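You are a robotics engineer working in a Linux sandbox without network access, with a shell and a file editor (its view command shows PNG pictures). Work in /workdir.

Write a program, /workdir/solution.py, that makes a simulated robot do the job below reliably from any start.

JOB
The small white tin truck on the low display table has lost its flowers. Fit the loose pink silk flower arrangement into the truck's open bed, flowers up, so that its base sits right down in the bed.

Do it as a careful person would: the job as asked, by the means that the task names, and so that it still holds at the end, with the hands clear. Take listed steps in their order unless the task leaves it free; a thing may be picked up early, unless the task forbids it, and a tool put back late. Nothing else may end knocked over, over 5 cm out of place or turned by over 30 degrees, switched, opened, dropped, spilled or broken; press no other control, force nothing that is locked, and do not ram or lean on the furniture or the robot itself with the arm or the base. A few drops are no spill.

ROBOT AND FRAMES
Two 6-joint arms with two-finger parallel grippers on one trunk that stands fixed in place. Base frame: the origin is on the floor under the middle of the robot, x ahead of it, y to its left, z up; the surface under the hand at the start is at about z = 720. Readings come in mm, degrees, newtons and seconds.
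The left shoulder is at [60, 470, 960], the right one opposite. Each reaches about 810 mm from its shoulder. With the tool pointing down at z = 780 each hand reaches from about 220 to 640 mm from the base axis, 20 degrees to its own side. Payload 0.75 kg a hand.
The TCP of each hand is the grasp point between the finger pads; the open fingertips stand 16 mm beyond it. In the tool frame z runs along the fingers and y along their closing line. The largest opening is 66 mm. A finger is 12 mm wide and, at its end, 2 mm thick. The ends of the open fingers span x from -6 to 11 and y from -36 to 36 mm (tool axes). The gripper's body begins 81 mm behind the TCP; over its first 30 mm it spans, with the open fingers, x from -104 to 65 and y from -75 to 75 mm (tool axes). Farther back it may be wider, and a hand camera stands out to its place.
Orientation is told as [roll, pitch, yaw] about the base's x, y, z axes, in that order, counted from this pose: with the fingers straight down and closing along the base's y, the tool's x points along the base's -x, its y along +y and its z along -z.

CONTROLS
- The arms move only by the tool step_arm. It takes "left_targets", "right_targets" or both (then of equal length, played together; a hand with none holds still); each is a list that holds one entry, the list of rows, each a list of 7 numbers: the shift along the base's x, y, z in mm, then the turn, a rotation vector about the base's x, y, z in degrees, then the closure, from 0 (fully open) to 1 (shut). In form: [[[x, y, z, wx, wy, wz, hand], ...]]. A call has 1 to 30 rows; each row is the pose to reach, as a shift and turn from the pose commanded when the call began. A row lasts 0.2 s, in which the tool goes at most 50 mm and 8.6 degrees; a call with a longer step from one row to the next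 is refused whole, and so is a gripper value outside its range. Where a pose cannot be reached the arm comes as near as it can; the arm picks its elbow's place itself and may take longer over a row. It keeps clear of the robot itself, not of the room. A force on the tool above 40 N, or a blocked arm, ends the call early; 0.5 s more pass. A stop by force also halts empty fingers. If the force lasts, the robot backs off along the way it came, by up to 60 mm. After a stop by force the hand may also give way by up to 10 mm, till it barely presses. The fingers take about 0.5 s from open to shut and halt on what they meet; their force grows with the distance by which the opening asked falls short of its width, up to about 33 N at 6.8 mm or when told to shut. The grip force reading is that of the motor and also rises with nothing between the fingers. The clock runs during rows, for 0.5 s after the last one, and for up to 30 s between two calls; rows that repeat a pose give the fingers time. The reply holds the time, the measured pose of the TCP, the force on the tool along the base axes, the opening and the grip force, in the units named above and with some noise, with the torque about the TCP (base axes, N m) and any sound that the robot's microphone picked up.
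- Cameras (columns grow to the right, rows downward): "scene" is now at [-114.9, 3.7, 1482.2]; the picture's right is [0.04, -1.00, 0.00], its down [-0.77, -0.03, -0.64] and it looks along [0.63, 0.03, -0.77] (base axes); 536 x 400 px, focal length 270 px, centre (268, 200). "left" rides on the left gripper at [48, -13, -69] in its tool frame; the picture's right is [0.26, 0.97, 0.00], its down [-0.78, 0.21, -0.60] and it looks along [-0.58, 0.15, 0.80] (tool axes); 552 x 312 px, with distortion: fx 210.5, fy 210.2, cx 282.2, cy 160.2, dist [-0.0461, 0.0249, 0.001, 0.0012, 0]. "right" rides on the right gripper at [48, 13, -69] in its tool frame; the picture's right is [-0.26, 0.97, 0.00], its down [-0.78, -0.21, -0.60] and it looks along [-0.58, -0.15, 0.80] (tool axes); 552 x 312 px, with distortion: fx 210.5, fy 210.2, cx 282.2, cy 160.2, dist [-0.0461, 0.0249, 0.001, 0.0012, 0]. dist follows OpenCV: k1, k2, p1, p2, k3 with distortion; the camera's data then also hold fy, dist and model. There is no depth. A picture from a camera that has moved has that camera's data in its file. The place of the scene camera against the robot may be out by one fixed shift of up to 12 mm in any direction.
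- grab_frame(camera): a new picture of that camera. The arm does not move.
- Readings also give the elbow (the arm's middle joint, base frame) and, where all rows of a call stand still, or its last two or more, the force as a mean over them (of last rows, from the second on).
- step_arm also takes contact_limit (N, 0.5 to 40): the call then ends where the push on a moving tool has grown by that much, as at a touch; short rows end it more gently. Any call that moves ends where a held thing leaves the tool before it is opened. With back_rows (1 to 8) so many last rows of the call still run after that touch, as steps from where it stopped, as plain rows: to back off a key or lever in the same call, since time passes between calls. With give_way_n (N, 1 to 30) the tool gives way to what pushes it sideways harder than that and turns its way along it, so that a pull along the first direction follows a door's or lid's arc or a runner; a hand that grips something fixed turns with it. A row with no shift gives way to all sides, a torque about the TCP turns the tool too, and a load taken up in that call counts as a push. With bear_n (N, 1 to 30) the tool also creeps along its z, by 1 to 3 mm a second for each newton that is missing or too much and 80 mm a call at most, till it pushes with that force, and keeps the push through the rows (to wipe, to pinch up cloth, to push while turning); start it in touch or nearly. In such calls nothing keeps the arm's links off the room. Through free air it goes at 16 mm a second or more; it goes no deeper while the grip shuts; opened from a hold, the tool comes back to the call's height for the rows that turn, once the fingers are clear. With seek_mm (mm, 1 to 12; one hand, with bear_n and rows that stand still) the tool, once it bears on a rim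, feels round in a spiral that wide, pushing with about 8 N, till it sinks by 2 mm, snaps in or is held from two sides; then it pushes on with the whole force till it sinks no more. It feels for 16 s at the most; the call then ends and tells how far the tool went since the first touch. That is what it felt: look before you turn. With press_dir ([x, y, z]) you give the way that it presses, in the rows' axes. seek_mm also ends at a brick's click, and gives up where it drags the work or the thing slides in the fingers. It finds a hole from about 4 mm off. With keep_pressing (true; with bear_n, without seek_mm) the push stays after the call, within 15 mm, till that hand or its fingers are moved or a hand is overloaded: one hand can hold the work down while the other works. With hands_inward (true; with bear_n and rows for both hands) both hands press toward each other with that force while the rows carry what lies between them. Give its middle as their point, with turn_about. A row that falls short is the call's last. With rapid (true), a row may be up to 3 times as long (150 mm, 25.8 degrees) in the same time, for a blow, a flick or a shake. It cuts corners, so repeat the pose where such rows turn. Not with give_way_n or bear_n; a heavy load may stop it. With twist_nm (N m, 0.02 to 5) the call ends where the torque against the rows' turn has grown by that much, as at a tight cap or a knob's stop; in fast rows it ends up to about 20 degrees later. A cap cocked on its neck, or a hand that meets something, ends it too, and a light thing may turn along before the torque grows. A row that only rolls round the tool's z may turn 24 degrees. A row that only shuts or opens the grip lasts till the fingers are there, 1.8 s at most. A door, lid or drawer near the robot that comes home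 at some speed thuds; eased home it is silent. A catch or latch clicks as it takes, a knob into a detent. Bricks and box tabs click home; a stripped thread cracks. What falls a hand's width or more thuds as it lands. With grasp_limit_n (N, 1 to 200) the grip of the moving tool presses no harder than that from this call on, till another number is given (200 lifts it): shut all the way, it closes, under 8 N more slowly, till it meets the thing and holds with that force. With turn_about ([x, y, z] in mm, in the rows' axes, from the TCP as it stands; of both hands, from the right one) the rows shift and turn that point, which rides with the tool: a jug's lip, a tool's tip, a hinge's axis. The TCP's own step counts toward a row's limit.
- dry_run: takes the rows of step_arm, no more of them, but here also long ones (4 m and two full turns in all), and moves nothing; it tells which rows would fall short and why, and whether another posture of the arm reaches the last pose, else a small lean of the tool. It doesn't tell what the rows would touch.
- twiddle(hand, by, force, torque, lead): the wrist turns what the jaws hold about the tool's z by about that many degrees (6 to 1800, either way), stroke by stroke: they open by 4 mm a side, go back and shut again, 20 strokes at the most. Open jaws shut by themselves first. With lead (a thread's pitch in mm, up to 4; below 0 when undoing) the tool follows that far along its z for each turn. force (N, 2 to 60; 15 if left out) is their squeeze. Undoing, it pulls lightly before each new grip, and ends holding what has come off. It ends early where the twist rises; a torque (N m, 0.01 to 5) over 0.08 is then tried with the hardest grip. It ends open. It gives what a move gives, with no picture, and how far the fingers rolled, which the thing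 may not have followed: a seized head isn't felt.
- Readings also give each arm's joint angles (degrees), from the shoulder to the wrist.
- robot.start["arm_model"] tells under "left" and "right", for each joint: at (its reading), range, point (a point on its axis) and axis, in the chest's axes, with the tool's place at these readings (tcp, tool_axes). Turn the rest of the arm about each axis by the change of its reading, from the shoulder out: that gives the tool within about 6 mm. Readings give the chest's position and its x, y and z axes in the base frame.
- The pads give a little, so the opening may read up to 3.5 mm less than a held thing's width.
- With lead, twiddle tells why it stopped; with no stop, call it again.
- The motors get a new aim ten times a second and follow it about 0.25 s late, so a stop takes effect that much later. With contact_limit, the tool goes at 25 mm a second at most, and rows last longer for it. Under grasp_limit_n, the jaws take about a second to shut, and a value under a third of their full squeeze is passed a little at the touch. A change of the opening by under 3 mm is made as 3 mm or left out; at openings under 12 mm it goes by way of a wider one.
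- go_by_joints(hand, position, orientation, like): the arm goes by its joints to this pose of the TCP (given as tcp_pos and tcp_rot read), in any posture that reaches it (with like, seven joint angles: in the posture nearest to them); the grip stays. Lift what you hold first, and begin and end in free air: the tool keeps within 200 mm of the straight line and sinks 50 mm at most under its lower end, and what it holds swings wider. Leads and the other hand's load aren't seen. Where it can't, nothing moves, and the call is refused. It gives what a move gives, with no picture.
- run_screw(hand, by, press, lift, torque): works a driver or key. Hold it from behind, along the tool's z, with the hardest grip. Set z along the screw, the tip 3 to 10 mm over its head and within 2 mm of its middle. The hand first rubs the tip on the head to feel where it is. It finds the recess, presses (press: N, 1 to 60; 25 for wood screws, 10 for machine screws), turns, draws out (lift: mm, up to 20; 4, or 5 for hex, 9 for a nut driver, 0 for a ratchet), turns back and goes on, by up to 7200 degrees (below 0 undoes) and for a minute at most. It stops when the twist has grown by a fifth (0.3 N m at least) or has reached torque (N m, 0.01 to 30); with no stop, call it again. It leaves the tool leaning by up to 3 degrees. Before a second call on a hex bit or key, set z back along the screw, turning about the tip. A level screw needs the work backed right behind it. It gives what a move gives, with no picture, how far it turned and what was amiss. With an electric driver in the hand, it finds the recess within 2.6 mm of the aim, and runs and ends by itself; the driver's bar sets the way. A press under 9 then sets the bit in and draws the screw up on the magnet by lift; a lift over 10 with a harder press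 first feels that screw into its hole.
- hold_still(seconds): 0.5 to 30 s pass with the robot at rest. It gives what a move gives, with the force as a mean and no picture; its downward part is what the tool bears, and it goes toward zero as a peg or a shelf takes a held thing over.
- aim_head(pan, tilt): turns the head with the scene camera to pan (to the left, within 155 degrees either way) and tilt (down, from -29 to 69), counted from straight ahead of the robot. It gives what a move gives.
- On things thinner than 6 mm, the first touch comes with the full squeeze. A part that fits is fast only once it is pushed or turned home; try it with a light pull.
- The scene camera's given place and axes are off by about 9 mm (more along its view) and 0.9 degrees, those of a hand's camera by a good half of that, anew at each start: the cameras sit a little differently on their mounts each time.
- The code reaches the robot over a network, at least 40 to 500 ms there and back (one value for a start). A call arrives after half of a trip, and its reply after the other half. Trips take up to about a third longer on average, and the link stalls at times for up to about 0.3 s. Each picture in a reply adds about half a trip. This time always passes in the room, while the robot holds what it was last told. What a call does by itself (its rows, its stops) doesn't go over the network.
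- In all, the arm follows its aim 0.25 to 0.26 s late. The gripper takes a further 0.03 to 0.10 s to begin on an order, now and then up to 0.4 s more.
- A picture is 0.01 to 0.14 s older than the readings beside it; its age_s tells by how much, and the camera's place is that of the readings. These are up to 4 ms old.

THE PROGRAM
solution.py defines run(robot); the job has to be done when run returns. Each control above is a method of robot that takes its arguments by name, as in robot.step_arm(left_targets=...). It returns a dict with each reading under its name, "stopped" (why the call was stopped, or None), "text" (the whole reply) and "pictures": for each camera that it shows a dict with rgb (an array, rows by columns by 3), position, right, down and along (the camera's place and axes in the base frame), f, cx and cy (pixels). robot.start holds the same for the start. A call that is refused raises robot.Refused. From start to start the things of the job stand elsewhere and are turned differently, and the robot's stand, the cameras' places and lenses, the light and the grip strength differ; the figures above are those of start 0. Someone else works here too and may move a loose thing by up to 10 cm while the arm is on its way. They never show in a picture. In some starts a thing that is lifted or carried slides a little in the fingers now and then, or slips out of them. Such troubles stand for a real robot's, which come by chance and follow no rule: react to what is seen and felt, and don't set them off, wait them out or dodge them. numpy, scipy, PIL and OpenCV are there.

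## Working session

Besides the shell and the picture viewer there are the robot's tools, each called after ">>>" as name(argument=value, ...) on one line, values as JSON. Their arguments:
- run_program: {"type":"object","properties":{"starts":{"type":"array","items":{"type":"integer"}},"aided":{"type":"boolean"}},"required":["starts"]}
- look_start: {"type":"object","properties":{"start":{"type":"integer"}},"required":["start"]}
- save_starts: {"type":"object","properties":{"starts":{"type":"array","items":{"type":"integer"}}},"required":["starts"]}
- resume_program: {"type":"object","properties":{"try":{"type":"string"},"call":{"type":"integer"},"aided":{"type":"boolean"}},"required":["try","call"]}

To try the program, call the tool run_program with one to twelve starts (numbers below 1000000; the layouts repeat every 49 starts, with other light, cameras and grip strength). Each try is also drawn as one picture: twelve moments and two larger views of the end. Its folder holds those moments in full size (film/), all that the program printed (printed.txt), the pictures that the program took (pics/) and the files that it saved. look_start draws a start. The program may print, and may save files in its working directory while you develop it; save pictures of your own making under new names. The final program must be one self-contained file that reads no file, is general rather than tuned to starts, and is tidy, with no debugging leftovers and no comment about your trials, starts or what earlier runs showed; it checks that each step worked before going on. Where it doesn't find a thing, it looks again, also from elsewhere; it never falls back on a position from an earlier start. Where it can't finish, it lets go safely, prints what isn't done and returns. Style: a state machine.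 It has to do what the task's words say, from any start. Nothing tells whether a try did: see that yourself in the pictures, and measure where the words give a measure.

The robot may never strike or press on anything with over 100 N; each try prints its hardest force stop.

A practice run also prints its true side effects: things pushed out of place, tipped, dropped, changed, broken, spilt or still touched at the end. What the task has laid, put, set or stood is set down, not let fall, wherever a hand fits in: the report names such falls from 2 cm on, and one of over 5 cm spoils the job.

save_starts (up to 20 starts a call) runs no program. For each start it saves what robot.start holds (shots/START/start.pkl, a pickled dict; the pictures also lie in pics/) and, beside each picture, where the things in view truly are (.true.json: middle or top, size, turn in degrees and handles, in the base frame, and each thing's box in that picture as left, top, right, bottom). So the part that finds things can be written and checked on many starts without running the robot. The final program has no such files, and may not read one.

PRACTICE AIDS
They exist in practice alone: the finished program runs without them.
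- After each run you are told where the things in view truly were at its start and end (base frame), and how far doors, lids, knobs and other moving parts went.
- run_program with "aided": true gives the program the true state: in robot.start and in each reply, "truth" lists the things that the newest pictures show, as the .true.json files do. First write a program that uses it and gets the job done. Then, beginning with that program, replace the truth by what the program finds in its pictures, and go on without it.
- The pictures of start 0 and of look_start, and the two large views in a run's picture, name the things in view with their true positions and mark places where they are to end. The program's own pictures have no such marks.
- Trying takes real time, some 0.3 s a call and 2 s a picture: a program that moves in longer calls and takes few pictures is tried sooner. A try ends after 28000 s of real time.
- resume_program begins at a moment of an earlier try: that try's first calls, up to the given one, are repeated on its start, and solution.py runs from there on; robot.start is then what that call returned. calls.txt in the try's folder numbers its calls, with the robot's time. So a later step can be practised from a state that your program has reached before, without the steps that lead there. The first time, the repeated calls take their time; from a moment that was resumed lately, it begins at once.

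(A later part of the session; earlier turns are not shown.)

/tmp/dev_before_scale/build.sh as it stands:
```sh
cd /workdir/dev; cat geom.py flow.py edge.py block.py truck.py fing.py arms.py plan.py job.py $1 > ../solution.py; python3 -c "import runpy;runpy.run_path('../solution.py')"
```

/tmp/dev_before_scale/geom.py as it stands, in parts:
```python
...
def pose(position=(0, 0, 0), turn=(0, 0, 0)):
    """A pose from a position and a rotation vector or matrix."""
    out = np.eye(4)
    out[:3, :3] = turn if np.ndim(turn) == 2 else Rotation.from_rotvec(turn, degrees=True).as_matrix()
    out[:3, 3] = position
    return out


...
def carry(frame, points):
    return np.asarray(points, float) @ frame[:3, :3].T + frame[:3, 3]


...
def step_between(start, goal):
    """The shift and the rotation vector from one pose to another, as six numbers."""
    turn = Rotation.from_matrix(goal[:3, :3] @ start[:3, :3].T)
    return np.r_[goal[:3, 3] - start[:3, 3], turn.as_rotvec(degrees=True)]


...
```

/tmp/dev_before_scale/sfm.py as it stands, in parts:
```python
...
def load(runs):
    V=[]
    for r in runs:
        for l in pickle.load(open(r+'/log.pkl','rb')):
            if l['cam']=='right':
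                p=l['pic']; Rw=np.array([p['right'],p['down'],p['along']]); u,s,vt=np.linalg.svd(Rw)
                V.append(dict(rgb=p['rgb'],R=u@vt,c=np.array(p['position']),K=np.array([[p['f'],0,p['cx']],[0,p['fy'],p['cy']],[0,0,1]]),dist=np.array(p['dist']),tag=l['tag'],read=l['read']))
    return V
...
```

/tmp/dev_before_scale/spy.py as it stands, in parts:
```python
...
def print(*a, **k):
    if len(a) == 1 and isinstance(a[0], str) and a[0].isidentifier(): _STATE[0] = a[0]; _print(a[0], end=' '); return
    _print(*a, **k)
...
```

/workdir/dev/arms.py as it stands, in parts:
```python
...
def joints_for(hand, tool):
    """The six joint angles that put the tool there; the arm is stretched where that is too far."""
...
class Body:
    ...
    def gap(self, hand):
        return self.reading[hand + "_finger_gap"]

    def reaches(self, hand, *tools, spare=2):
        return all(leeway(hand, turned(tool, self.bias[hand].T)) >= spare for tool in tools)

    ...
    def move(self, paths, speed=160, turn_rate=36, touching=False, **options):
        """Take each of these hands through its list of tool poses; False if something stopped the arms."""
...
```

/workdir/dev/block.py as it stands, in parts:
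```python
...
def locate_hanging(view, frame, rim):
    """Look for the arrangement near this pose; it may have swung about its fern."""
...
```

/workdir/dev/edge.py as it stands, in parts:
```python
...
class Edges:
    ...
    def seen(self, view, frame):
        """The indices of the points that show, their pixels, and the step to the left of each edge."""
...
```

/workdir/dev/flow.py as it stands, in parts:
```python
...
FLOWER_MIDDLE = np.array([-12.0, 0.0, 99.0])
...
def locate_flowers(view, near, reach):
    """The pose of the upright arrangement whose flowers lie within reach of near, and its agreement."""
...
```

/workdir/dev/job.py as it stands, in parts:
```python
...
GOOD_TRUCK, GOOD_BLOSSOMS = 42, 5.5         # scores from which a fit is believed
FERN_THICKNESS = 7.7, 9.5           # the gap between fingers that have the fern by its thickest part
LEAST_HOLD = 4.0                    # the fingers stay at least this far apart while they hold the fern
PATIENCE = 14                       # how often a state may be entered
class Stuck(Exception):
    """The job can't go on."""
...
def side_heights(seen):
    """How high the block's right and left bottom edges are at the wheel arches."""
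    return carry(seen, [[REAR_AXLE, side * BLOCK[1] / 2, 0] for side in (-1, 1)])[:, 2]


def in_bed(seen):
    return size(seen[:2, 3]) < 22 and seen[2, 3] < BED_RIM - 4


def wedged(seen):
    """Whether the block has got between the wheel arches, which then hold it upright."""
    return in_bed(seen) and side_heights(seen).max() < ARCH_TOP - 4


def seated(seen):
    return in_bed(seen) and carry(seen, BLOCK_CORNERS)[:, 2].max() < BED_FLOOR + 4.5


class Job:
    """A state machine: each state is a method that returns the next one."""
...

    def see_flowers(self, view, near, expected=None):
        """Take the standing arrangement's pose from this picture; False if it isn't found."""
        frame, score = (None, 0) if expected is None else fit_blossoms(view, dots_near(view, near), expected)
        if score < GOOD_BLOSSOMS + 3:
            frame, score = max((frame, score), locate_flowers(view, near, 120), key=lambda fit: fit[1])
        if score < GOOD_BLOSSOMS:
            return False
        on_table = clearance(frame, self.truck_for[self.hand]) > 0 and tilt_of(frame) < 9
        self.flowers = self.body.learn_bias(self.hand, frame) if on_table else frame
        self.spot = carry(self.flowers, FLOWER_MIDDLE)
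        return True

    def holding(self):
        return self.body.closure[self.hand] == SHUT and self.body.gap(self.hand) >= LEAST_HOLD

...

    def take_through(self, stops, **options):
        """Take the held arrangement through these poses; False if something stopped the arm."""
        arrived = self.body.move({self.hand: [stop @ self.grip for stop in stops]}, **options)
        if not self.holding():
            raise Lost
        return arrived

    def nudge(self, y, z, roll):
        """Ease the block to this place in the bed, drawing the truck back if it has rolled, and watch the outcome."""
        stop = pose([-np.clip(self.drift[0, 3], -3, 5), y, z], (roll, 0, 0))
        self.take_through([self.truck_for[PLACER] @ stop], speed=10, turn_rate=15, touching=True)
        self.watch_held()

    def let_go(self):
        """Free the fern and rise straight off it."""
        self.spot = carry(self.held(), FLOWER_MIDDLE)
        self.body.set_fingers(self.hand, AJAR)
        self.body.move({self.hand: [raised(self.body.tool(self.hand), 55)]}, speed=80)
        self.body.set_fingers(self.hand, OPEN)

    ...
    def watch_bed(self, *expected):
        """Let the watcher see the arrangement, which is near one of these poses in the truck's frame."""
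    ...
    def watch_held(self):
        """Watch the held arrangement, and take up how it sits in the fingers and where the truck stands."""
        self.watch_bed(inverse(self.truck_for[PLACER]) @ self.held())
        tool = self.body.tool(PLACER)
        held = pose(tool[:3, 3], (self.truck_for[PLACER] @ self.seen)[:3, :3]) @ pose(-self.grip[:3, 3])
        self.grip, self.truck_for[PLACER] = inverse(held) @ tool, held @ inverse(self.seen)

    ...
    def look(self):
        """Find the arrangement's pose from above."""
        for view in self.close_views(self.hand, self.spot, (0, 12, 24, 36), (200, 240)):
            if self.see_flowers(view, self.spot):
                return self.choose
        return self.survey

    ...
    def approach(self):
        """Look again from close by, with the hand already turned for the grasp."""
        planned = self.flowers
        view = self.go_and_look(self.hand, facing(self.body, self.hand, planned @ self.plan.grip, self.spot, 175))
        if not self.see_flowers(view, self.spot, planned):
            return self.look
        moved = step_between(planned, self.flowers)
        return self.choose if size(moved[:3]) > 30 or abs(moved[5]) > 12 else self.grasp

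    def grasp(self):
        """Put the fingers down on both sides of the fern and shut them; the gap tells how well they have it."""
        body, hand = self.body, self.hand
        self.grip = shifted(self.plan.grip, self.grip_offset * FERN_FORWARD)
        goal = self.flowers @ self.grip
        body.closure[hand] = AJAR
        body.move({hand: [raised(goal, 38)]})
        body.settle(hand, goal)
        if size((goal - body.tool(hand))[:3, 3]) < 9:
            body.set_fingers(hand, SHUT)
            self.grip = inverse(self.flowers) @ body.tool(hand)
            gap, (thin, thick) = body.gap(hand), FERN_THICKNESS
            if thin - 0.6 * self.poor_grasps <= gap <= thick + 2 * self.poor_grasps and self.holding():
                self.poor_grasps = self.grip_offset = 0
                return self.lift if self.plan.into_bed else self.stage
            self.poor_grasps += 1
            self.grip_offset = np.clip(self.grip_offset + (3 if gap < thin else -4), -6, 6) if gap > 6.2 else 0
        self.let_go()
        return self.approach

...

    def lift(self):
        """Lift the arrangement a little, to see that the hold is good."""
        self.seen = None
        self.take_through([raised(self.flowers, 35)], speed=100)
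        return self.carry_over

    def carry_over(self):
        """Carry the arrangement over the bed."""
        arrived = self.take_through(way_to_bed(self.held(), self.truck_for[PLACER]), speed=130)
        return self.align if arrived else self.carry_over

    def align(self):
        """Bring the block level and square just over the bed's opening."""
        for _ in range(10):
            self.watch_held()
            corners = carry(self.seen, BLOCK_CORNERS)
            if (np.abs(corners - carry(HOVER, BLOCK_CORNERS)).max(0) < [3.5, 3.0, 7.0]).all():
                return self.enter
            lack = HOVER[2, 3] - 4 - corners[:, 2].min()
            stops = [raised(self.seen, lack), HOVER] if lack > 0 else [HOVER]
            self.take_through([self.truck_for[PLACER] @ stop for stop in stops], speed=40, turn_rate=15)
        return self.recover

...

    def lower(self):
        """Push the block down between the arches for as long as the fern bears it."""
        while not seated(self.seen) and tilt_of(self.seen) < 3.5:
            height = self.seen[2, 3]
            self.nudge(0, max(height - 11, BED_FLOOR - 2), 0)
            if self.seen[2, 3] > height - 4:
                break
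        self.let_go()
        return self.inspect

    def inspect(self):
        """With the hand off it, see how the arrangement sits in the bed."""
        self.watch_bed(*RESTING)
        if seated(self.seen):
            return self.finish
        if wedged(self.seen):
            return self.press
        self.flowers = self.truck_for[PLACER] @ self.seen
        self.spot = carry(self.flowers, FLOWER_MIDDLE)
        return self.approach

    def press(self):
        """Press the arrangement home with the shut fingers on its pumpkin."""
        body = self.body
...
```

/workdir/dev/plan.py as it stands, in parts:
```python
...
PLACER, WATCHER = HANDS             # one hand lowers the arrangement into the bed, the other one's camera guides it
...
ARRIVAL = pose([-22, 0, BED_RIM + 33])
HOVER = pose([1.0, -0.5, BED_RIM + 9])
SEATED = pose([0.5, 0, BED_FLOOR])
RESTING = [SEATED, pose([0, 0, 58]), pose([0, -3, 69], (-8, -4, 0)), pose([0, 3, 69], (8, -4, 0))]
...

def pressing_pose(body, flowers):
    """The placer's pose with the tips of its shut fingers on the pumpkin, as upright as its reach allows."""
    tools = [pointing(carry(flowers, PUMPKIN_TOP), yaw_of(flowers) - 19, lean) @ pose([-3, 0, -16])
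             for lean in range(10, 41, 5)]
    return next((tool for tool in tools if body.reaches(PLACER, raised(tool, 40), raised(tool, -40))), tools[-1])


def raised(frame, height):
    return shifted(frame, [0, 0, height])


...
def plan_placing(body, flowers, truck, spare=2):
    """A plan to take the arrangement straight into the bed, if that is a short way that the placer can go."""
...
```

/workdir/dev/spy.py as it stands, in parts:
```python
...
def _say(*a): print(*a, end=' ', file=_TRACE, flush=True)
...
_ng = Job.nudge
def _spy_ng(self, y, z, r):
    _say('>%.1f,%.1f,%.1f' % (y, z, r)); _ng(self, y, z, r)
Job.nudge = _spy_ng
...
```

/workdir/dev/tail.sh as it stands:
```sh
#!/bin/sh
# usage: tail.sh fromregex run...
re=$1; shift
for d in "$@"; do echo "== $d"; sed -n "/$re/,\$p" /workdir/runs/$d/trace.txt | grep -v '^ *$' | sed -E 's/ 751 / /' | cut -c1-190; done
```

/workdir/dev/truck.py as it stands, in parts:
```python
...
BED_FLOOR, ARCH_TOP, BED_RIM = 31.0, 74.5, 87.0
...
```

```bash
cd /workdir/runs; ../dev/tail.sh '^enter' 034_start27 | head -48 | cut -c1-185
```

```text
== 034_start27
enter@87 >-1.5,81.0,-1.5 e[0 1 -1] fz-1 #11r T115 H11.2 [-3.2 -1.5 78.6 -2.2 0.9 0.4] RL[80 77] true [-2 -1 78] B[468 100 0] g7.4 
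tip_in@93 >-4.0,74.5,-3.0 e[1 1 1] fz1 #12r T110 H12.2 [-1.3 -0.5 76.7 -1.4 -0.8 -0.0] RL[77 76] true [-1 0 75] B[471 100 0] g7.4 
    >-4.0,73.5,-3.0 e[-1 0 3] fz-0 #13r T111 H13.5 [-2.2 -1.1 76.5 -1.9 -0.7 0.3] RL[78 75] true [-0 1 75] B[470 100 0] g7.0 
    >-4.0,72.5,-3.0 e[1 -0 1] fz5 #14r T107 H10.9 [-0.7 0.7 75.3 -1.7 -4.0 0.7] RL[76 74] true [0 1 75] B[478 100 0] g7.0 
enter@106 >-1.5,81.0,-1.5 e[-1 1 -0] fz-4 #15r T117 H10.1 [-2.9 -0.6 81.6 -1.2 -0.4 0.7] RL[82 81] true [-2 1 80] B[475 100 0] g7.0 
tip_in@110 >-4.0,74.5,-3.0 e[1 2 -3] fz1 #16r T105 H10.0 [-2.2 -2.2 71.8 -3.1 -0.8 0.6] RL[74 70] true [-2 -2 71] B[474 100 0] g7.0 
wedge@115 >2.5,71.5,-2.0 e[0 -0 1] fz-4 #17r T107 H9.7 [-2.9 -0.6 72.9 -3.4 0.3 0.4] RL[75 71] true [-2 -0 72] B[471 100 0] g7.0 
    >3.5,70.0,-1.0 e[-1 -1 3] fz-1 #18r T111 H9.5 [-2.5 0.1 72.8 -2.2 0.3 0.1] RL[74 72] true [-2 0 72] B[469 100 0] g7.0 
    >2.0,64.5,-0.3 e[-1 -0 4] fz-0 #19r T112 H11.9 [-1.6 -1.4 72.3 -1.8 -5.3 0.3] RL[73 70] true [-0 -0 71] B[479 100 0] g7.0 
enter@127 >-1.5,81.0,-1.5 e[-0 2 -1] fz-4 #20r T113 H10.8 [-3.3 -0.1 79.5 -1.6 0.2 0.7] RL[81 78] true [-1 1 78] B[476 100 0] g7.0 
tip_in@133 >-4.0,74.5,-3.0 e[-1 2 1] fz1 #21r T106 H11.2 [-2.8 0.8 76.9 -1.8 -1.2 0.8] RL[78 76] true [-1 2 75] B[476 100 0] g6.8 
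    >-4.0,73.5,-3.0 e[1 1 3] fz4 #22r T114 H11.7 [-2.4 -0.8 76.3 -2.4 -0.8 0.7] RL[78 75] true [-2 0 75] B[476 100 0] g6.8 
    >-4.0,72.5,-3.0 e[1 1 3] fz6 #23r T108 H10.0 [-2.6 -1.9 76.4 -2.6 -0.7 0.5] RL[78 75] true [-1 -2 75] B[475 100 0] g6.8 
enter@146 >-1.5,81.0,-1.5 e[-2 1 -1] fz-3 #24r T108 H10.0 [-3.1 -2.1 79.9 -2.3 0.3 0.2] RL[81 78] true [-1 -2 79] B[471 100 0] g6.8 
tip_in@149 >-4.0,74.5,-3.0 e[-2 2 -4] fz1 #25r T107 H10.6 [-2.6 -2.4 72.4 -2.9 -1.6 0.7] RL[74 70] true [-2 -2 71] B[471 100 0] g6.8 
wedge@153 >2.5,72.1,-2.0 e[-2 1 1] fz-3 #26r T107 H10.7 [-3.3 -1.6 72.5 -4.4 0.9 0.0] RL[75 70] true [-2 -0 71] B[467 100 0] g6.8 
    >3.5,70.0,-1.0 e[-2 0 3] fz-2 #27r T102 H11.8 [-2.3 -0.7 71.5 -3.8 0.4 -0.1] RL[74 69] true [-1 -1 71] B[466 100 0] g6.7 
    >2.0,64.5,-0.3 e[-1 -0 4] fz-1 #28r T104 H11.6 [-1.5 -1.1 72.0 -1.7 -4.8 0.3] RL[72 70] true [-1 -1 71] B[479 100 0] g6.7 
enter@166 >-1.5,81.0,-1.5 e[0 1 1] fz-5 #29r T100 H8.9 [-1.0 0.3 75.7 -2.0 0.4 2.4] RL[77 75] true [-0 -1 76] B[474 100 0] g4.3 
tip_in@172 >-4.0,74.5,-3.0 e[-0 1 -2] fz1 #30r T106 H9.9 [-2.7 -3.4 73.0 -2.3 0.5 0.2] RL[75 72] true [-2 -3 72] B[469 100 0] g4.3 
wedge@176 >2.5,72.7,-2.0 e[-1 1 -1] fz1 #31r T110 H11.0 [-2.7 -2.5 71.5 -4.6 1.1 -0.4] RL[75 69] true [-1 -2 70] B[466 100 0] g4.1 
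    >3.5,70.0,-1.0 e[-3 1 2] fz-4 #32r T107 H10.7 [-2.0 -0.4 72.1 -3.3 0.5 -0.4] RL[74 70] true [-1 0 71] B[466 100 0] g4.1 
    >2.0,64.5,-0.3 e[-3 1 4] fz-2 #33r T106 H9.8 [-2.3 -2.0 72.3 -2.6 -4.0 0.2] RL[73 70] true [-1 -0 70] B[477 100 0] g4.1 
enter@190 >-1.5,81.0,-1.5 e[-1 1 0] fz-6 #34r T113 H9.0 [-2.9 0.3 80.4 -1.8 0.2 0.8] RL[82 79] true [-1 2 79] B[471 100 0] g4.1 
tip_in@195 >-4.0,74.5,-3.0 e[-2 1 0] fz2 #35r T108 H11.8 [-2.1 1.0 76.6 -1.7 -3.7 0.4] RL[77 75] true [-0 2 75] B[476 100 0] g4.0 
    >-4.0,73.5,-3.0 e[-3 1 2] fz-4 #36r T108 H10.1 [-2.4 0.8 76.0 -1.6 -0.9 0.9] RL[77 75] true [-1 1 75] B[472 100 0] g4.0 
    >-4.0,72.5,-3.0 e[-3 -2 -1] fz12 
recover@207 g3.8> 
inspect@213 #37r T87 H10.8 H10.8 H3.6 H10.8 [-1.2 2.1 66.3 10.4 -3.1 0.3] RL[59 72] true [-1 1 67] B[480 100 0] g65.7 
approach@213 #38l F3.9 true [-5 -12 66] y0 t12 B[480 100 0] 
look@223 #39l F4.5 #40l F3.5 #41l F9.4 true [-5 -12 66] y0 t12 B[480 100 0] 
choose@236 left True -19 10 
inspect@241 #42r T76 H11.7 H11.7 H4.2 H11.7 [3.4 6.1 63.3 10.4 -4.5 -0.4] RL[56 69] true [1 1 67] B[480 100 0] g65.7 
press@243 e[-3 -2 -5] fz-8 e[-0 1 -4] fz4 e[1 0 11] fz12 #43r T76 H9.8 H9.8 [2.2 5.4 67.5 12.6 -4.6 -0.1] RL[59 75] true [1 4 67] B[482 100 0] g0.0 
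    e[-4 -1 -0] fz-9 
inspect@264 #44r T71 H12.5 H12.5 H3.7 H12.5 [2.3 6.2 63.4 10.5 -4.2 -0.3] RL[56 69] true [0 2 67] B[481 100 0] g0.0 
press@264 e[0 2 3] fz-8 e[-1 1 -3] fz4 e[4 0 11] fz19 #45r T78 H12.8 H10.4 [-1.6 3.4 67.7 12.2 -3.0 0.5] RL[60 75] true [-1 3 67] B[487 100 0] g0.0 
    e[-2 2 -2] fz-8 
inspect@286 #46r T74 H12.6 H13.4 H2.0 H13.4 [-0.9 4.5 68.1 11.7 -3.5 0.4] RL[60 75] true [-1 3 68] B[486 100 0] g0.0 
approach@286 #47l F3.3 true [-5 -12 66] y0 t12 B[486 100 0] 
look@295 #48l F3.9 #49l F4.0 #50l F8.7 true [-5 -12 66] y0 t12 B[486 100 0] 
choose@308 left True -19 10 
inspect@313 #51r T80 H11.5 H11.6 H3.8 H11.7 [1.1 5.1 68.3 12.2 -4.2 0.1] RL[60 75] true [0 4 68] B[486 100 0] g66.1 
approach@314 #52l F3.6 true [-5 -12 66] y0 t12 B[486 100 0] 
look@322 #53l F4.0 #54l F3.8 #55l F9.6 true [-5 -12 66] y0 t12 B[486 100 0] 
choose@335 left True -19 10 
inspect@339 #56r T75 H11.4 H11.5 H3.3 H11.5 [0.9 2.8 68.9 11.3 -4.1 -0.4] RL[61 75] true [0 3 67] B[486 100 0] g66.1 
```

```bash
cd /workdir/dev; python3 - <<'EOF'
s=open('job.py').read()
a=s.index("    def nudge"); b=s.index("    def let_go")
s=s[:a]+'''    def nudge(self, *stops):
        """Ease the block through these places in the bed (y, z, roll, yaw), and watch where it gets to.

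        Along the bed it keeps to where the truck stood, so that the truck can't roll away."""
        x = -np.clip(self.drift[0, 3], -8, 8)
        stops = [self.truck_for[PLACER] @ pose([x, y, z], (roll, 0, yaw)) for y, z, roll, yaw in stops]
        self.take_through(stops, speed=10, turn_rate=6, touching=True)
        self.watch_held()

'''+s[b:]
open('job.py','w').write(s)
s=open('spy.py').read()
s=s.replace('''def _spy_ng(self, y, z, r):
    _say('>%.1f,%.1f,%.1f' % (y, z, r)); _ng(self, y, z, r)''','''def _spy_ng(self, *stops):
    _say('>%.0f,%.0f,%.1f' % stops[-1][:3]); _ng(self, *stops)''')
open('spy.py','w').write(s)
EOF
cat > e20.py <<'EOF'

def enter(self):
    res = []
    z = lambda v: min(v, self.seen[2, 3] - 0.3)
    for k in range(6):
        _say('\nTRY', k)
        for j in range(3):
            self.nudge((-2, 81, -1.5, 0.3))
            if self.seen[2, 3] > 84.5: return self.align
            if k and self.seen[2, 3] < 73: print(res, 'stuck'); raise Stuck('end')
            self.nudge((-6.5, z(79), -3, 0.3), (-6.5, 73.5, -3.5, 0.3))
            if side_heights(self.seen)[1] > 73.5 and self.seen[1, 3] < -1.5: self.nudge((-6, 72, -3.5, 0.3))
            if side_heights(self.seen)[1] < 73.5: break
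        else: res.append('nocap'); continue
        v = k % 2
        self.nudge((4, z(72.5), -2.5, 0.3))
        n = 0
        for y, h, r in ((6.5, 70, 0.3), (6, 68, 0.5)):
            n += 1
            if side_heights(self.seen)[1] > 75: n = 'out'; break
            stops = [(y, z(h), r, -0.2)]
            if v: stops += [(y, z(h), r, -1.4), (y, z(h), r, 0.8), (y, z(h), r, -0.4)]
            self.nudge(*stops)
            if side_heights(self.seen).max() < 71: break
        else: n = 'no'
        res.append('%s%s' % ('AB'[v], n))
        if not self.body.reaches(PLACER, self.truck_for[PLACER] @ HOVER @ self.grip, spare=3): break
    print(res); raise Stuck('end')
Job.enter = enter
EOF
cat geom.py flow.py edge.py block.py truck.py fing.py arms.py plan.py job.py e20.py spy.py > ../solution.py
```

```text
(no output)
```

>>> run_program(starts=[16,27,4,65], aided=true)

```text
start 16: the program ran to its end; ended at 99 s after 54 calls; force stops 0; side effects: posy is still touched; picture: runs/035_start16/film.png
truly, at the start (base frame, mm): small silk flower arrangement middle [315.0, -116.0, 793.0], turned 20.0 degrees; third top-shelf truck bed top [467.0, 100.0, 751.0], turned 0.0 degrees; third top-shelf truck rear wheels middle [458.0, 100.0, 747.0], turned to 0.0 degrees (shut 0.0, open 360.0); small tin truck middle [555.0, 100.0, 804.0], turned 0.0 degrees; third top-shelf truck front wheels middle [645.0, 100.0, 747.0], turned to 0.0 degrees (shut 0.0, open 360.0)
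truly, at the end (base frame, mm): small silk flower arrangement middle [468.0, 111.0, 870.0], turned -2.0 degrees; third top-shelf truck rear wheels middle [455.0, 109.0, 753.0], turned to -4.3 degrees (shut 0.0, open 360.0); small tin truck middle [554.0, 105.0, 807.0], turned -3.0 degrees; third top-shelf truck front wheels middle [642.0, 101.0, 747.0], turned to -3.8 degrees (shut 0.0, open 360.0)
truly, parts that move: third top-shelf truck rear wheels turns from 0 (shut) to 360 (open) degrees: 0 at the start, -4.3 to 11.4 on the way, -4.3 at the end; third top-shelf truck front wheels turns from 0 (shut) to 360 (open) degrees: 0 at the start, -4.2 to 11.4 on the way, -3.8 at the end
['Ano'] stuck
Not done: end
look3 choose3 align2 enter2

start 27: the program ran to its end; ended at 148 s after 65 calls; force stops 0; side effects: posy is still touched; picture: runs/035_start27/film.png
truly, at the start (base frame, mm): small silk flower arrangement middle [329.0, -121.0, 793.0], turned 15.0 degrees; third top-shelf truck bed top [467.0, 100.0, 751.0], turned 0.0 degrees; third top-shelf truck rear wheels middle [458.0, 100.0, 747.0], turned to 0.0 degrees (shut 0.0, open 360.0); small tin truck middle [555.0, 100.0, 804.0], turned 0.0 degrees
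truly, at the end (base frame, mm): small silk flower arrangement middle [470.0, 112.0, 868.0], turned -3.0 degrees; third top-shelf truck rear wheels middle [455.0, 110.0, 753.0], turned to -1.5 degrees (shut 0.0, open 360.0); small tin truck middle [554.0, 106.0, 807.0], turned -3.0 degrees; third top-shelf truck front wheels middle [642.0, 101.0, 747.0], turned to -4.5 degrees (shut 0.0, open 360.0); navy ceramic pumpkin middle [578.0, 518.0, 814.0], turned -93.0 degrees; candle lid middle [774.0, 390.0, 849.0], turned -124.0 degrees
truly, parts that move: third top-shelf truck rear wheels turns from 0 (shut) to 360 (open) degrees: 0 at the start, -1.5 to 6.2 on the way, -1.5 at the end; third top-shelf truck front wheels turns from 0 (shut) to 360 (open) degrees: 0 at the start, -4.5 to 6.7 on the way, -4.5 at the end
['Ano'] stuck
Not done: end
look4 choose4 approach3 grasp3 lift2 recover1

start 4: the program ran to its end; ended at 133 s after 71 calls; force stops 0; side effects: posy is still touched; picture: runs/035_start4/film.png
truly, at the start (base frame, mm): small silk flower arrangement middle [412.0, -213.0, 793.0], turned -19.0 degrees; third top-shelf truck bed top [467.0, 50.0, 751.0], turned 0.0 degrees; third top-shelf truck rear wheels middle [458.0, 50.0, 747.0], turned to 0.0 degrees (shut 0.0, open 360.0); small tin truck middle [555.0, 50.0, 804.0], turned 0.0 degrees; boxwood sprig middle [747.0, -227.0, 740.0], turned 0.0 degrees
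truly, at the end (base frame, mm): small silk flower arrangement middle [470.0, 62.0, 868.0], turned -4.0 degrees; third top-shelf truck rear wheels middle [457.0, 62.0, 753.0], turned to 1.1 degrees (shut 0.0, open 360.0); small tin truck middle [555.0, 56.0, 807.0], turned -4.0 degrees; third top-shelf truck front wheels middle [643.0, 50.0, 747.0], turned to -1.0 degrees (shut 0.0, open 360.0); navy ceramic pumpkin middle [578.0, 468.0, 814.0], turned -93.0 degrees
truly, parts that move: third top-shelf truck rear wheels turns from 0 (shut) to 360 (open) degrees: 0 at the start, 0 to 10 on the way, 1.1 at the end; third top-shelf truck front wheels turns from 0 (shut) to 360 (open) degrees: 0 at the start, -1 to 10.2 on the way, -1 at the end
['Ano', 'B2'] stuck
Not done: end
look3 choose3 align2 enter2

start 65: the program ran to its end; ended at 239 s after 122 calls; force stops 0; side effects: posy is still touched; picture: runs/035_start65/film.png
truly, at the start (base frame, mm): small silk flower arrangement middle [315.0, -116.0, 793.0], turned 20.0 degrees; third top-shelf truck bed top [467.0, 100.0, 751.0], turned 0.0 degrees; third top-shelf truck rear wheels middle [458.0, 100.0, 747.0], turned to 0.0 degrees (shut 0.0, open 360.0); small tin truck middle [555.0, 100.0, 804.0], turned 0.0 degrees; boxwood sprig middle [747.0, -177.0, 740.0], turned 0.0 degrees
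truly, at the end (base frame, mm): small silk flower arrangement middle [464.0, 151.0, 875.0], turned -14.0 degrees; third top-shelf truck rear wheels middle [448.0, 156.0, 759.0], turned to -19.0 degrees (shut 0.0, open 360.0); small tin truck middle [545.0, 130.0, 810.0], turned -15.0 degrees; third top-shelf truck front wheels middle [629.0, 108.0, 747.0], turned to -11.7 degrees (shut 0.0, open 360.0); navy ceramic pumpkin middle [578.0, 518.0, 814.0], turned -93.0 degrees; jar candle middle [784.0, 380.0, 1004.0], turned -92.0 degrees; candle lid middle [774.0, 390.0, 849.0], turned -124.0 degrees; candle lid middle [784.0, 380.0, 1059.0], turned -92.0 degrees; jar candle middle [774.0, 390.0, 794.0], turned -124.0 degrees
truly, parts that move: third top-shelf truck rear wheels turns from 0 (shut) to 360 (open) degrees: 0 at the start, -20.1 to 15.5 on the way, -19 at the end; third top-shelf truck front wheels turns from 0 (shut) to 360 (open) degrees: 0 at the start, -11.8 to 38.1 on the way, -11.7 at the end
['A1', 'B1', 'Ano', 'B1'] stuck
Not done: end
look3 choose3 align4 enter4
```

```bash
cd /workdir/runs; for d in 035_start16 035_start4; do ../dev/tail.sh '^TRY' $d | sed -E 's/#[0-9]+r T[0-9]+ H[0-9.]+ //; s/ g[0-9.]+ *$//' | cut -c1-150; done
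```

```text
== 035_start16
TRY 0 >-2,81,-1.5 e[2 -1 6] fz16 [-3.3 1.8 87.4 0.8 0.2 0.5] RL[87 88] true [-2 3 86] B[471 100 0]
align@73 [-3.4 2.3 87.9 1.2 0.1 0.3] RL[87 89] true [-2 4 86] B[471 100 0]
    e[0 2 1] fz-6 [0.8 -2.9 95.7 -2.5 0.0 0.1] RL[97 94] true [2 -3 95] B[472 100 0]
enter@78 
TRY 0 >-2,81,-1.5 e[-2 3 -0] fz5 [-3.2 -1.8 80.6 -2.6 0.6 0.5] RL[82 79] true [-3 -1 79] B[467 100 0]
    >-6,74,-3.5 e[-1 3 -1] fz4 [-2.0 -0.7 71.5 -4.1 0.3 -0.6] RL[74 69] true [-1 -1 71] B[467 97 1]
    >4,71,-2.5 e[-1 1 2] fz-2 [-1.9 -1.6 75.6 -3.2 0.3 0.7] RL[78 74] true [-0 0 73] B[466 99 0]
    >6,70,0.3 e[-1 -0 3] fz-1 [-0.1 -0.2 71.9 -1.3 -0.1 1.0] RL[73 71] true [1 -0 71] B[466 104 -1]
    >6,68,0.5 e[1 -1 4] fz0 [-0.6 -0.8 72.8 0.1 -0.3 0.7] RL[73 73] true [1 0 71] B[469 107 -2]
TRY 1 >-2,81,-1.5 e[-1 4 -2] fz-3 [-0.9 -0.6 71.4 -1.9 -1.8 0.5] RL[72 70] true [3 -0 77] B[464 109 -3]
== 035_start4
TRY 0 >-2,81,-1.5 e[2 1 8] fz6 [-1.4 1.0 88.0 -0.8 0.2 0.2] RL[89 88] true [-1 2 87] B[470 50 0]
align@85 [-1.8 0.4 88.6 -0.7 0.2 0.1] RL[89 88] true [-0 2 87] B[470 50 0]
    e[-1 2 -4] fz-4 [0.3 3.3 92.9 0.7 -0.0 -0.1] RL[92 93] true [0 4 91] B[470 50 0]
    e[1 -2 2] fz-3 [1.2 -3.3 98.4 -0.2 0.0 0.0] RL[98 98] true [2 -3 96] B[471 50 0]
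enter@92 
TRY 0 >-2,81,-1.5 e[1 -1 -0] fz-1 [-3.6 -3.4 80.9 -1.3 -0.0 0.1] RL[82 80] true [-2 -1 79] B[470 50 0]
    >-6,74,-3.5 e[2 1 -0] fz-0 [-2.5 -3.3 72.5 -3.1 -0.4 0.3] RL[74 70] true [-1 -2 71] B[472 49 0]
    >4,72,-2.5 e[-0 -2 -0] fz-3 [-3.8 -1.7 72.9 -3.6 -0.1 0.5] RL[75 71] true [-3 1 70] B[470 50 0]
    >6,70,0.3 e[-1 -3 3] fz-2 [-1.3 -1.1 73.3 -1.2 -0.8 -0.3] RL[74 72] true [0 -0 72] B[468 52 -1]
    >6,68,0.5 e[-0 -3 5] fz-0 [-0.9 -0.9 72.7 -1.4 -0.7 -0.2] RL[73 72] true [-0 -1 72] B[469 53 -1]
TRY 1 >-2,81,-1.5 e[0 -0 -1] fz-5 [-1.0 -2.1 80.1 -0.9 -0.5 0.1] RL[81 79] true [-0 -1 79] B[469 53 -1]
    >-6,74,-3.5 e[1 1 -0] fz-2 [-1.3 -2.4 72.0 -2.5 -0.0 0.4] RL[74 70] true [-1 -3 72] B[469 53 -1]
    >4,72,-2.5 e[-1 -2 -0] fz-0 [-2.7 -1.4 73.1 -2.5 0.1 0.1] RL[75 72] true [-1 1 71] B[468 53 -1]
    >6,70,0.3 e[-1 -1 2] fz-1 [-1.8 -0.9 72.3 -0.1 -0.3 0.5] RL[72 72] true [-1 0 70] B[468 59 -3]
    >6,68,0.5 e[-1 -1 3] fz-3 [-0.9 0.5 69.0 -0.6 -0.2 0.2] RL[69 69] true [-1 -0 69] B[468 62 -4]
TRY 2 >-2,81,-1.5 e[-0 1 -5] fz-13 [-2.3 -1.9 71.3 -0.5 -1.2 0.3] RL[71 71] true [3 -0 75] B[466 62 -4]
```

```bash
cd /workdir; cat > dev/tmv2.py <<'EOF'
import sys,glob,os; sys.path.insert(0,'dev')
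from lib import *
np.set_printoptions(precision=2,suppress=True,linewidth=200)
R=[]
for d in sorted(glob.glob('runs/03[0-9]*'))+sorted(glob.glob('runs/02[6-9]*')):
    if not os.path.exists(d+'/moves.pkl'): continue
    M=pickle.load(open(f'{d}/moves.pkl','rb')); prev=None
    for m in M:
        if m['hand']!='left': continue
        if m['state']=='align' and not m['k'].get('touching') and prev is not None and not prev['k'].get('touching') and m['ok']:
            q0=joints_for('left',m['start']); qg=joints_for('left',m['goals'][-1]); q1=joints_for('left',m['end'])
            R.append(np.r_[qg-q0,q1-qg,m['lead0'],step_between(m['goals'][-1],m['end']),prev['state']=='align'])
        prev=m
R=np.array(R); print(len(R))
for first in (0,1):
    S=R[R[:,-1]==first]; print('later' if first else 'first',len(S),'cart mean',S[:,18:24].mean(0),'sd',S[:,18:24].std(0))
    for j in range(6):
        out=''
        for sg in (-1,1):
            for same in (0,1):
                k=(S[:,j]*sg>0.03)&((S[:,12+j]*sg>0)==same)
                out+=' | %+d %s n%2d %5.2f+-%.2f'%(sg,'same' if same else 'rev ',k.sum(),S[k,6+j].mean() if k.any() else 0,S[k,6+j].std() if k.any() else 0)
        print(j,out)
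EOF
python3 dev/tmv2.py
```

```text
78
first 34 cart mean [-0.71  2.1  -0.26 -0.09  0.21 -0.1 ] sd [1.01 1.35 2.43 0.3  0.28 0.27]
0  | -1 rev  n11 -0.34+-0.16 | -1 same n19 -0.19+-0.14 | +1 rev  n 2  0.04+-0.14 | +1 same n 1  0.11+-0.00
1  | -1 rev  n 0  0.00+-0.00 | -1 same n 8 -0.33+-0.19 | +1 rev  n25 -0.39+-0.26 | +1 same n 1  0.25+-0.00
2  | -1 rev  n 2  0.18+-0.10 | -1 same n 2  0.51+-0.07 | +1 rev  n 2  0.14+-0.17 | +1 same n28  0.66+-0.33
3  | -1 rev  n 4  0.21+-0.24 | -1 same n24  0.38+-0.25 | +1 rev  n 5  0.49+-0.17 | +1 same n 1 -0.22+-0.00
4  | -1 rev  n 0  0.00+-0.00 | -1 same n31 -0.24+-0.36 | +1 rev  n 1 -0.22+-0.00 | +1 same n 2 -0.17+-0.16
5  | -1 rev  n11 -0.46+-0.37 | -1 same n 4  0.08+-0.29 | +1 rev  n 1 -0.01+-0.00 | +1 same n17 -0.51+-0.38
later 44 cart mean [-0.06  0.7  -1.27  0.09  0.05 -0.01] sd [1.15 1.43 2.16 0.25 0.26 0.25]
0  | -1 rev  n 6  0.01+-0.06 | -1 same n 5 -0.09+-0.10 | +1 rev  n 7  0.04+-0.17 | +1 same n23 -0.07+-0.14
1  | -1 rev  n11  0.18+-0.14 | -1 same n 0  0.00+-0.00 | +1 rev  n 7 -0.37+-0.15 | +1 same n23  0.04+-0.18
2  | -1 rev  n 9  0.28+-0.27 | -1 same n29  0.21+-0.44 | +1 rev  n 3 -0.10+-0.33 | +1 same n 2  0.27+-0.27
3  | -1 rev  n 1 -0.04+-0.00 | -1 same n30  0.01+-0.25 | +1 rev  n 6 -0.10+-0.11 | +1 same n 7 -0.01+-0.19
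4  | -1 rev  n11 -0.00+-0.29 | -1 same n 8 -0.25+-0.24 | +1 rev  n 9 -0.11+-0.18 | +1 same n14 -0.16+-0.38
5  | -1 rev  n 6  0.03+-0.29 | -1 same n 8 -0.15+-0.29 | +1 rev  n 4 -0.24+-0.25 | +1 same n25 -0.00+-0.33
```

```bash
cd /workdir/dev; python3 - <<'EOF'
s=open('job.py').read()
def rep(a,b,new):
    global s
    i=s.index(a); j=s.index(b,i); s=s[:i]+new+s[j:]
rep("def wedged","def seated",'''def roll_of(seen):
    return np.degrees(np.arcsin(seen[2, 1]))


def wedged(seen):
    """Whether the block has gone down between the wheel arches."""
    return in_bed(seen) and abs(roll_of(seen)) < 4 and side_heights(seen).max() < ARCH_TOP - 4


''')
rep("    def see_flowers","        if score < GOOD_BLOSSOMS:",'''    def see_flowers(self, view, expected=None):
        """Take the standing arrangement's pose from this picture; False if it isn't found."""
        frame, score = (None, 0) if expected is None else locate_hanging(view, expected, np.inf)
        if score < GOOD_BLOSSOMS + 3:
            frame, score = max((frame, score), locate_flowers(view, self.spot, 120), key=lambda fit: fit[1])
''')
s=s.replace("self.see_flowers(view, self.spot)","self.see_flowers(view)").replace("self.see_flowers(view, self.spot, planned)","self.see_flowers(view, planned)")
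rep("    def take_through","    def nudge",'''    def take_through(self, stops, **options):
        """Take the held arrangement through these poses; False if something stopped the arm."""
        tools = [stop @ self.grip for stop in stops]
        if not self.body.reaches(self.hand, *tools, spare=-4):
            raise Lost
        arrived = self.body.move({self.hand: tools}, **options)
        if not self.holding():
            raise Lost
        return arrived

''')
rep("    def nudge","    def let_go",'''    def nudge(self, *stops):
        """Ease the block through these places in the bed (y, z, roll), and watch where it gets to.

        Along the bed it keeps to where the truck stood, so that the truck can't roll away."""
        x = -np.clip(self.drift[0, 3], -8, 8)
        stops = [self.truck_for[PLACER] @ pose([x, y, z], (roll, 0, 0.3 - 0.08 * y)) for y, z, roll in stops]
        self.take_through(stops, speed=10, turn_rate=6, touching=True)
        self.watch_held()

    def sunk_to(self, height):
        """That height for the block, or one just under its present one if that is lower."""
        return min(height, self.seen[2, 3] - 0.3)

''')
s=s.replace('''                return self.lift if self.plan.into_bed else self.stage
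''','''                return self.lift if self.plan.into_bed else self.stage
''')
rep("    def lift(self)","    def carry_over",'''    def lift(self):
        """Lift the arrangement a little, to see that the hold is good."""
        if self.watched is not None:
            self.watch_held()
            return self.enter
        self.seen = None
        self.take_through([raised(self.flowers, 25)], speed=80)
        if self.body.gap(PLACER) > WEAK_HOLD or self.visits["lift"] > 4:
            return self.carry_over
        self.take_through([raised(self.flowers, 4)], speed=40)
        self.let_go()
        return self.approach

''')
s=s.replace("LEAST_HOLD = 4.0 ","WEAK_HOLD = 7.3                     # under this gap the fern is on its way out of the fingers\nLEAST_HOLD = 4.0 ")
s=s.replace("< [3.5, 3.0, 7.0]","< [3.5, 2.6, 7.0]")
rep("    def enter(self)","    def lower",'''    def enter(self):
        """Bring the block down through the bed's opening, or up from a failed try, to just over the wheel arches."""
        height = self.seen[2, 3]
        self.nudge(*[(-2, height - 2, -1)] * (height > BED_RIM), (-2, ARCH_TOP + 6.5, -1.5))
        if self.seen[2, 3] > BED_RIM - 3:
            return self.align
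        if height < ARCH_TOP and self.seen[2, 3] < ARCH_TOP - 1 and abs(roll_of(self.seen)) < 4:
            return self.lower                       # the truck came up with the block, so it is between the arches
        return self.tip_in

    def tip_in(self):
        """Slide the block down the right wall till it rests on that arch, with its left side dipping past the other."""
        if self.body.gap(PLACER) < WEAK_HOLD - 1:
            return self.recover
        right = -6.5 - np.clip(self.drift[1, 3] - 4, 0, 8)
        self.nudge((right, self.sunk_to(ARCH_TOP + 4.5), -3), (right, self.sunk_to(ARCH_TOP - 1), -3.5))
        if side_heights(self.seen)[1] > ARCH_TOP - 1 and self.seen[1, 3] < -1.5:
            self.nudge((-6, ARCH_TOP - 2.5, -3.5))
        return self.wedge if side_heights(self.seen)[1] < ARCH_TOP - 1 else self.enter

    def wedge(self):
        """Lean the block on the left arch and level it, so that its right side goes down past the right arch."""
        self.nudge((4, self.sunk_to(ARCH_TOP - 2), -2.5))
        for roll in (0.3, 0.8, 1.3):
            if side_heights(self.seen)[1] > ARCH_TOP + 0.5:
                return self.enter
            self.nudge((6, self.sunk_to(ARCH_TOP - 4.5), roll))
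            if wedged(self.seen) or roll_of(self.seen) > -1:
                break
        if not wedged(self.seen):
            self.nudge((3.5, ARCH_TOP - 9.5, 0.3))
        return self.lower if wedged(self.seen) else self.enter

''')
s=s.replace("self.nudge(0, max(height - 11, BED_FLOOR - 2), 0)","self.nudge((0, max(height - 11, BED_FLOOR - 2), 0))")
rep("    def inspect","    def press",'''    def inspect(self):
        """With the hand off it, see how the arrangement sits in the bed; only the arches keep it from tipping."""
        self.watch_bed(*RESTING)
        if seated(self.seen):
            return self.finish
        if in_bed(self.seen) and abs(roll_of(self.seen)) < 5:
            return self.press
        self.flowers = self.truck_for[PLACER] @ self.seen
        self.spot = carry(self.flowers, FLOWER_MIDDLE)
        self.plan = plan_placing(self.body, self.flowers, self.truck_for[PLACER]) or self.plan
        return self.approach

''')
open('job.py','w').write(s)
p=open('plan.py').read()
p=p.replace("HOVER = pose([1.0, -0.5, BED_RIM + 9])","HOVER = pose([0.0, -1.5, BED_RIM + 9])")
open('plan.py','w').write(p)
EOF
cat > summ.py <<'EOF'
"""One line per start: the states and what the wedge tries did."""
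import sys,re,glob,pickle
for d in sorted(glob.glob('/workdir/runs/%s_*'%sys.argv[1]),key=lambda d:int(d.split('start')[1])):
    t=open(d+'/trace.txt').read(); out=[]
    ab=dict(survey='S',sight_truck='T',look='l',choose='',approach='a',grasp='g',stage='st',lift='^',carry_over='',align='A',enter='E',tip_in='t',wedge='W',lower='LOW',inspect='I',press='P',recover='REC',finish='OK')
    for m in re.finditer(r'\n([a-z_]+)@(\d+)(.*?)(?=\n[a-z_]+@|\Z)',t,re.S):
        n,body=m.group(1),m.group(3); x=ab.get(n,n)
        six=re.findall(r'\[(\S+) (\S+) (\S+) (\S+) (\S+) (\S+)\] RL',body); looks=len(re.findall(r'#\d+[lrs]',body))
        if n=='grasp': x+=''.join(re.findall(r'gap (\S+)',body))
        if n in('look','approach','survey','align') and looks>1: x+='%d'%looks
        if n in('wedge','lower','inspect','press') and six: x+='%d(%.0f/%.0f/%.0f)'%(len(six),float(six[-1][2]),float(six[-1][3]),float(six[-1][4]))
        if 'STOP' in body: x+='!' if 'left the tool' in body else '!F'
        if 'UNSEEN' in body: x+='?'
        if x: out.append(x)
    B=re.findall(r'B\[(\d+) (-?\d+) (?:751 )?(-?\d+)\]',t)
    print(d.split('start')[1],' '.join(out),'B',B[0] and tuple(int(b)-int(a) for a,b in zip(B[0],B[-1])) if B else '')
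EOF
sh build.sh spy.py && python3 summ.py 034
```

```text
2 S T l a g8.6 st l l a g8.8 ^ REC l a g8.6 ^ A3 E t E A2 E t W3(73/-2/-2) E t W3(73/-1/-4) E t W3(72/-2/-4) E t W3(73/-1/-5) E t W3(72/-3/-4) E t W3(72/-2/-5) E t W3(72/-2/-4) E t W1(84/-2/-0) t E t W3(64/-12/-8) LOW I1(64/-12/-8) a l I1(69/-10/-8) a l I1(68/-10/-8) a l I1(68/-10/-8) a l I1(69/-10/-8) a l I1(68/-10/-8) a l I1(68/-10/-7) a l I1(68/-9/-8) a l I1(68/-10/-8) a l I1(68/-10/-7) a l I1(68/-10/-8) a B (-87, 17, -3)
4 S T l a g8.6 st l a g8.6 st l l a g7.4 a g8.6 ^ A3 E A2 E t W3(72/-2/-3) E t W3(72/-2/-3) E t E t W3(75/-1/-1) E t W3(72/-3/-2) E t W3(75/-1/-2) E t W3(70/-1/-0) E t W LOW1(65/-1/-1) I1(64/-1/-1) P1(32/0/-0) I1(32/0/-0) OK B (-6, 21, -6)
9 S T l a g8.2 st l l a g7.3 a g8.2 ^ ! REC l a g8.2 ^! REC l a g8.6 ^ A2 E A3 E t W3(68/-1/-0) LOW4(34/-1/-0) I1(33/-0/0) OK B (2, 7, -2)
11 S T l a g8.6 st l l a g8.3 ^ A4 E t W3(71/-2/-5) E t W3(72/-2/-6) E t W3(73/-2/-6) E t W3(72/-3/-5) E t W3(72/-2/-5) E t W3(71/-3/-6) E t W3(71/-6/-7) E t W3(67/-6/-5) LOW I1(68/-10/-7) a g8.6 ^ A4 E A2 E A2 E t W3(70/1/-2) E t W2(69/-2/1) LOW2(62/0/-5) I1(61/0/-5) P1(60/2/-5) I1(58/1/-5) P4(31/-0/0) I1(31/0/-0) OK B (-10, 23, -13)
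16 S T l a a g8.5 st l a g8.5 st l l a g8.5 ^ A3 E t W3(72/-2/-4) E t E t W3(72/-2/-5) E t E t E t E t E t E t W1(78/-2/-2) t W3(78/-1/-4) t E t E t W3(70/-5/-2) E t W? REC l3 S l3 S l3 S l3 S l3 S l3 S l3 S l3 S l3 S l3 S B (-135, 88, 26)
27 S T l l a g24.5 a g8.5 ^ A4 E t E t W3(72/-2/-5) E t E t W3(72/-2/-5) E t W3(72/-3/-4) E t REC I1(66/10/-3) a l3 I1(63/10/-4) P1(68/13/-5) I1(63/10/-4) P1(68/12/-3) I1(68/12/-4) a l3 I1(68/12/-4) a l3 I1(69/11/-4) a l3 I1(68/12/-3) a l I1(70/12/-3) a l3 I1(68/11/-3) a l3 I1(67/11/-4) a l3 I1(66/11/-3) a l3 I1(69/11/-4) a l I1(68/11/-3) a l3 I1(67/11/-3) a l3 B (19, 0, 0)
```

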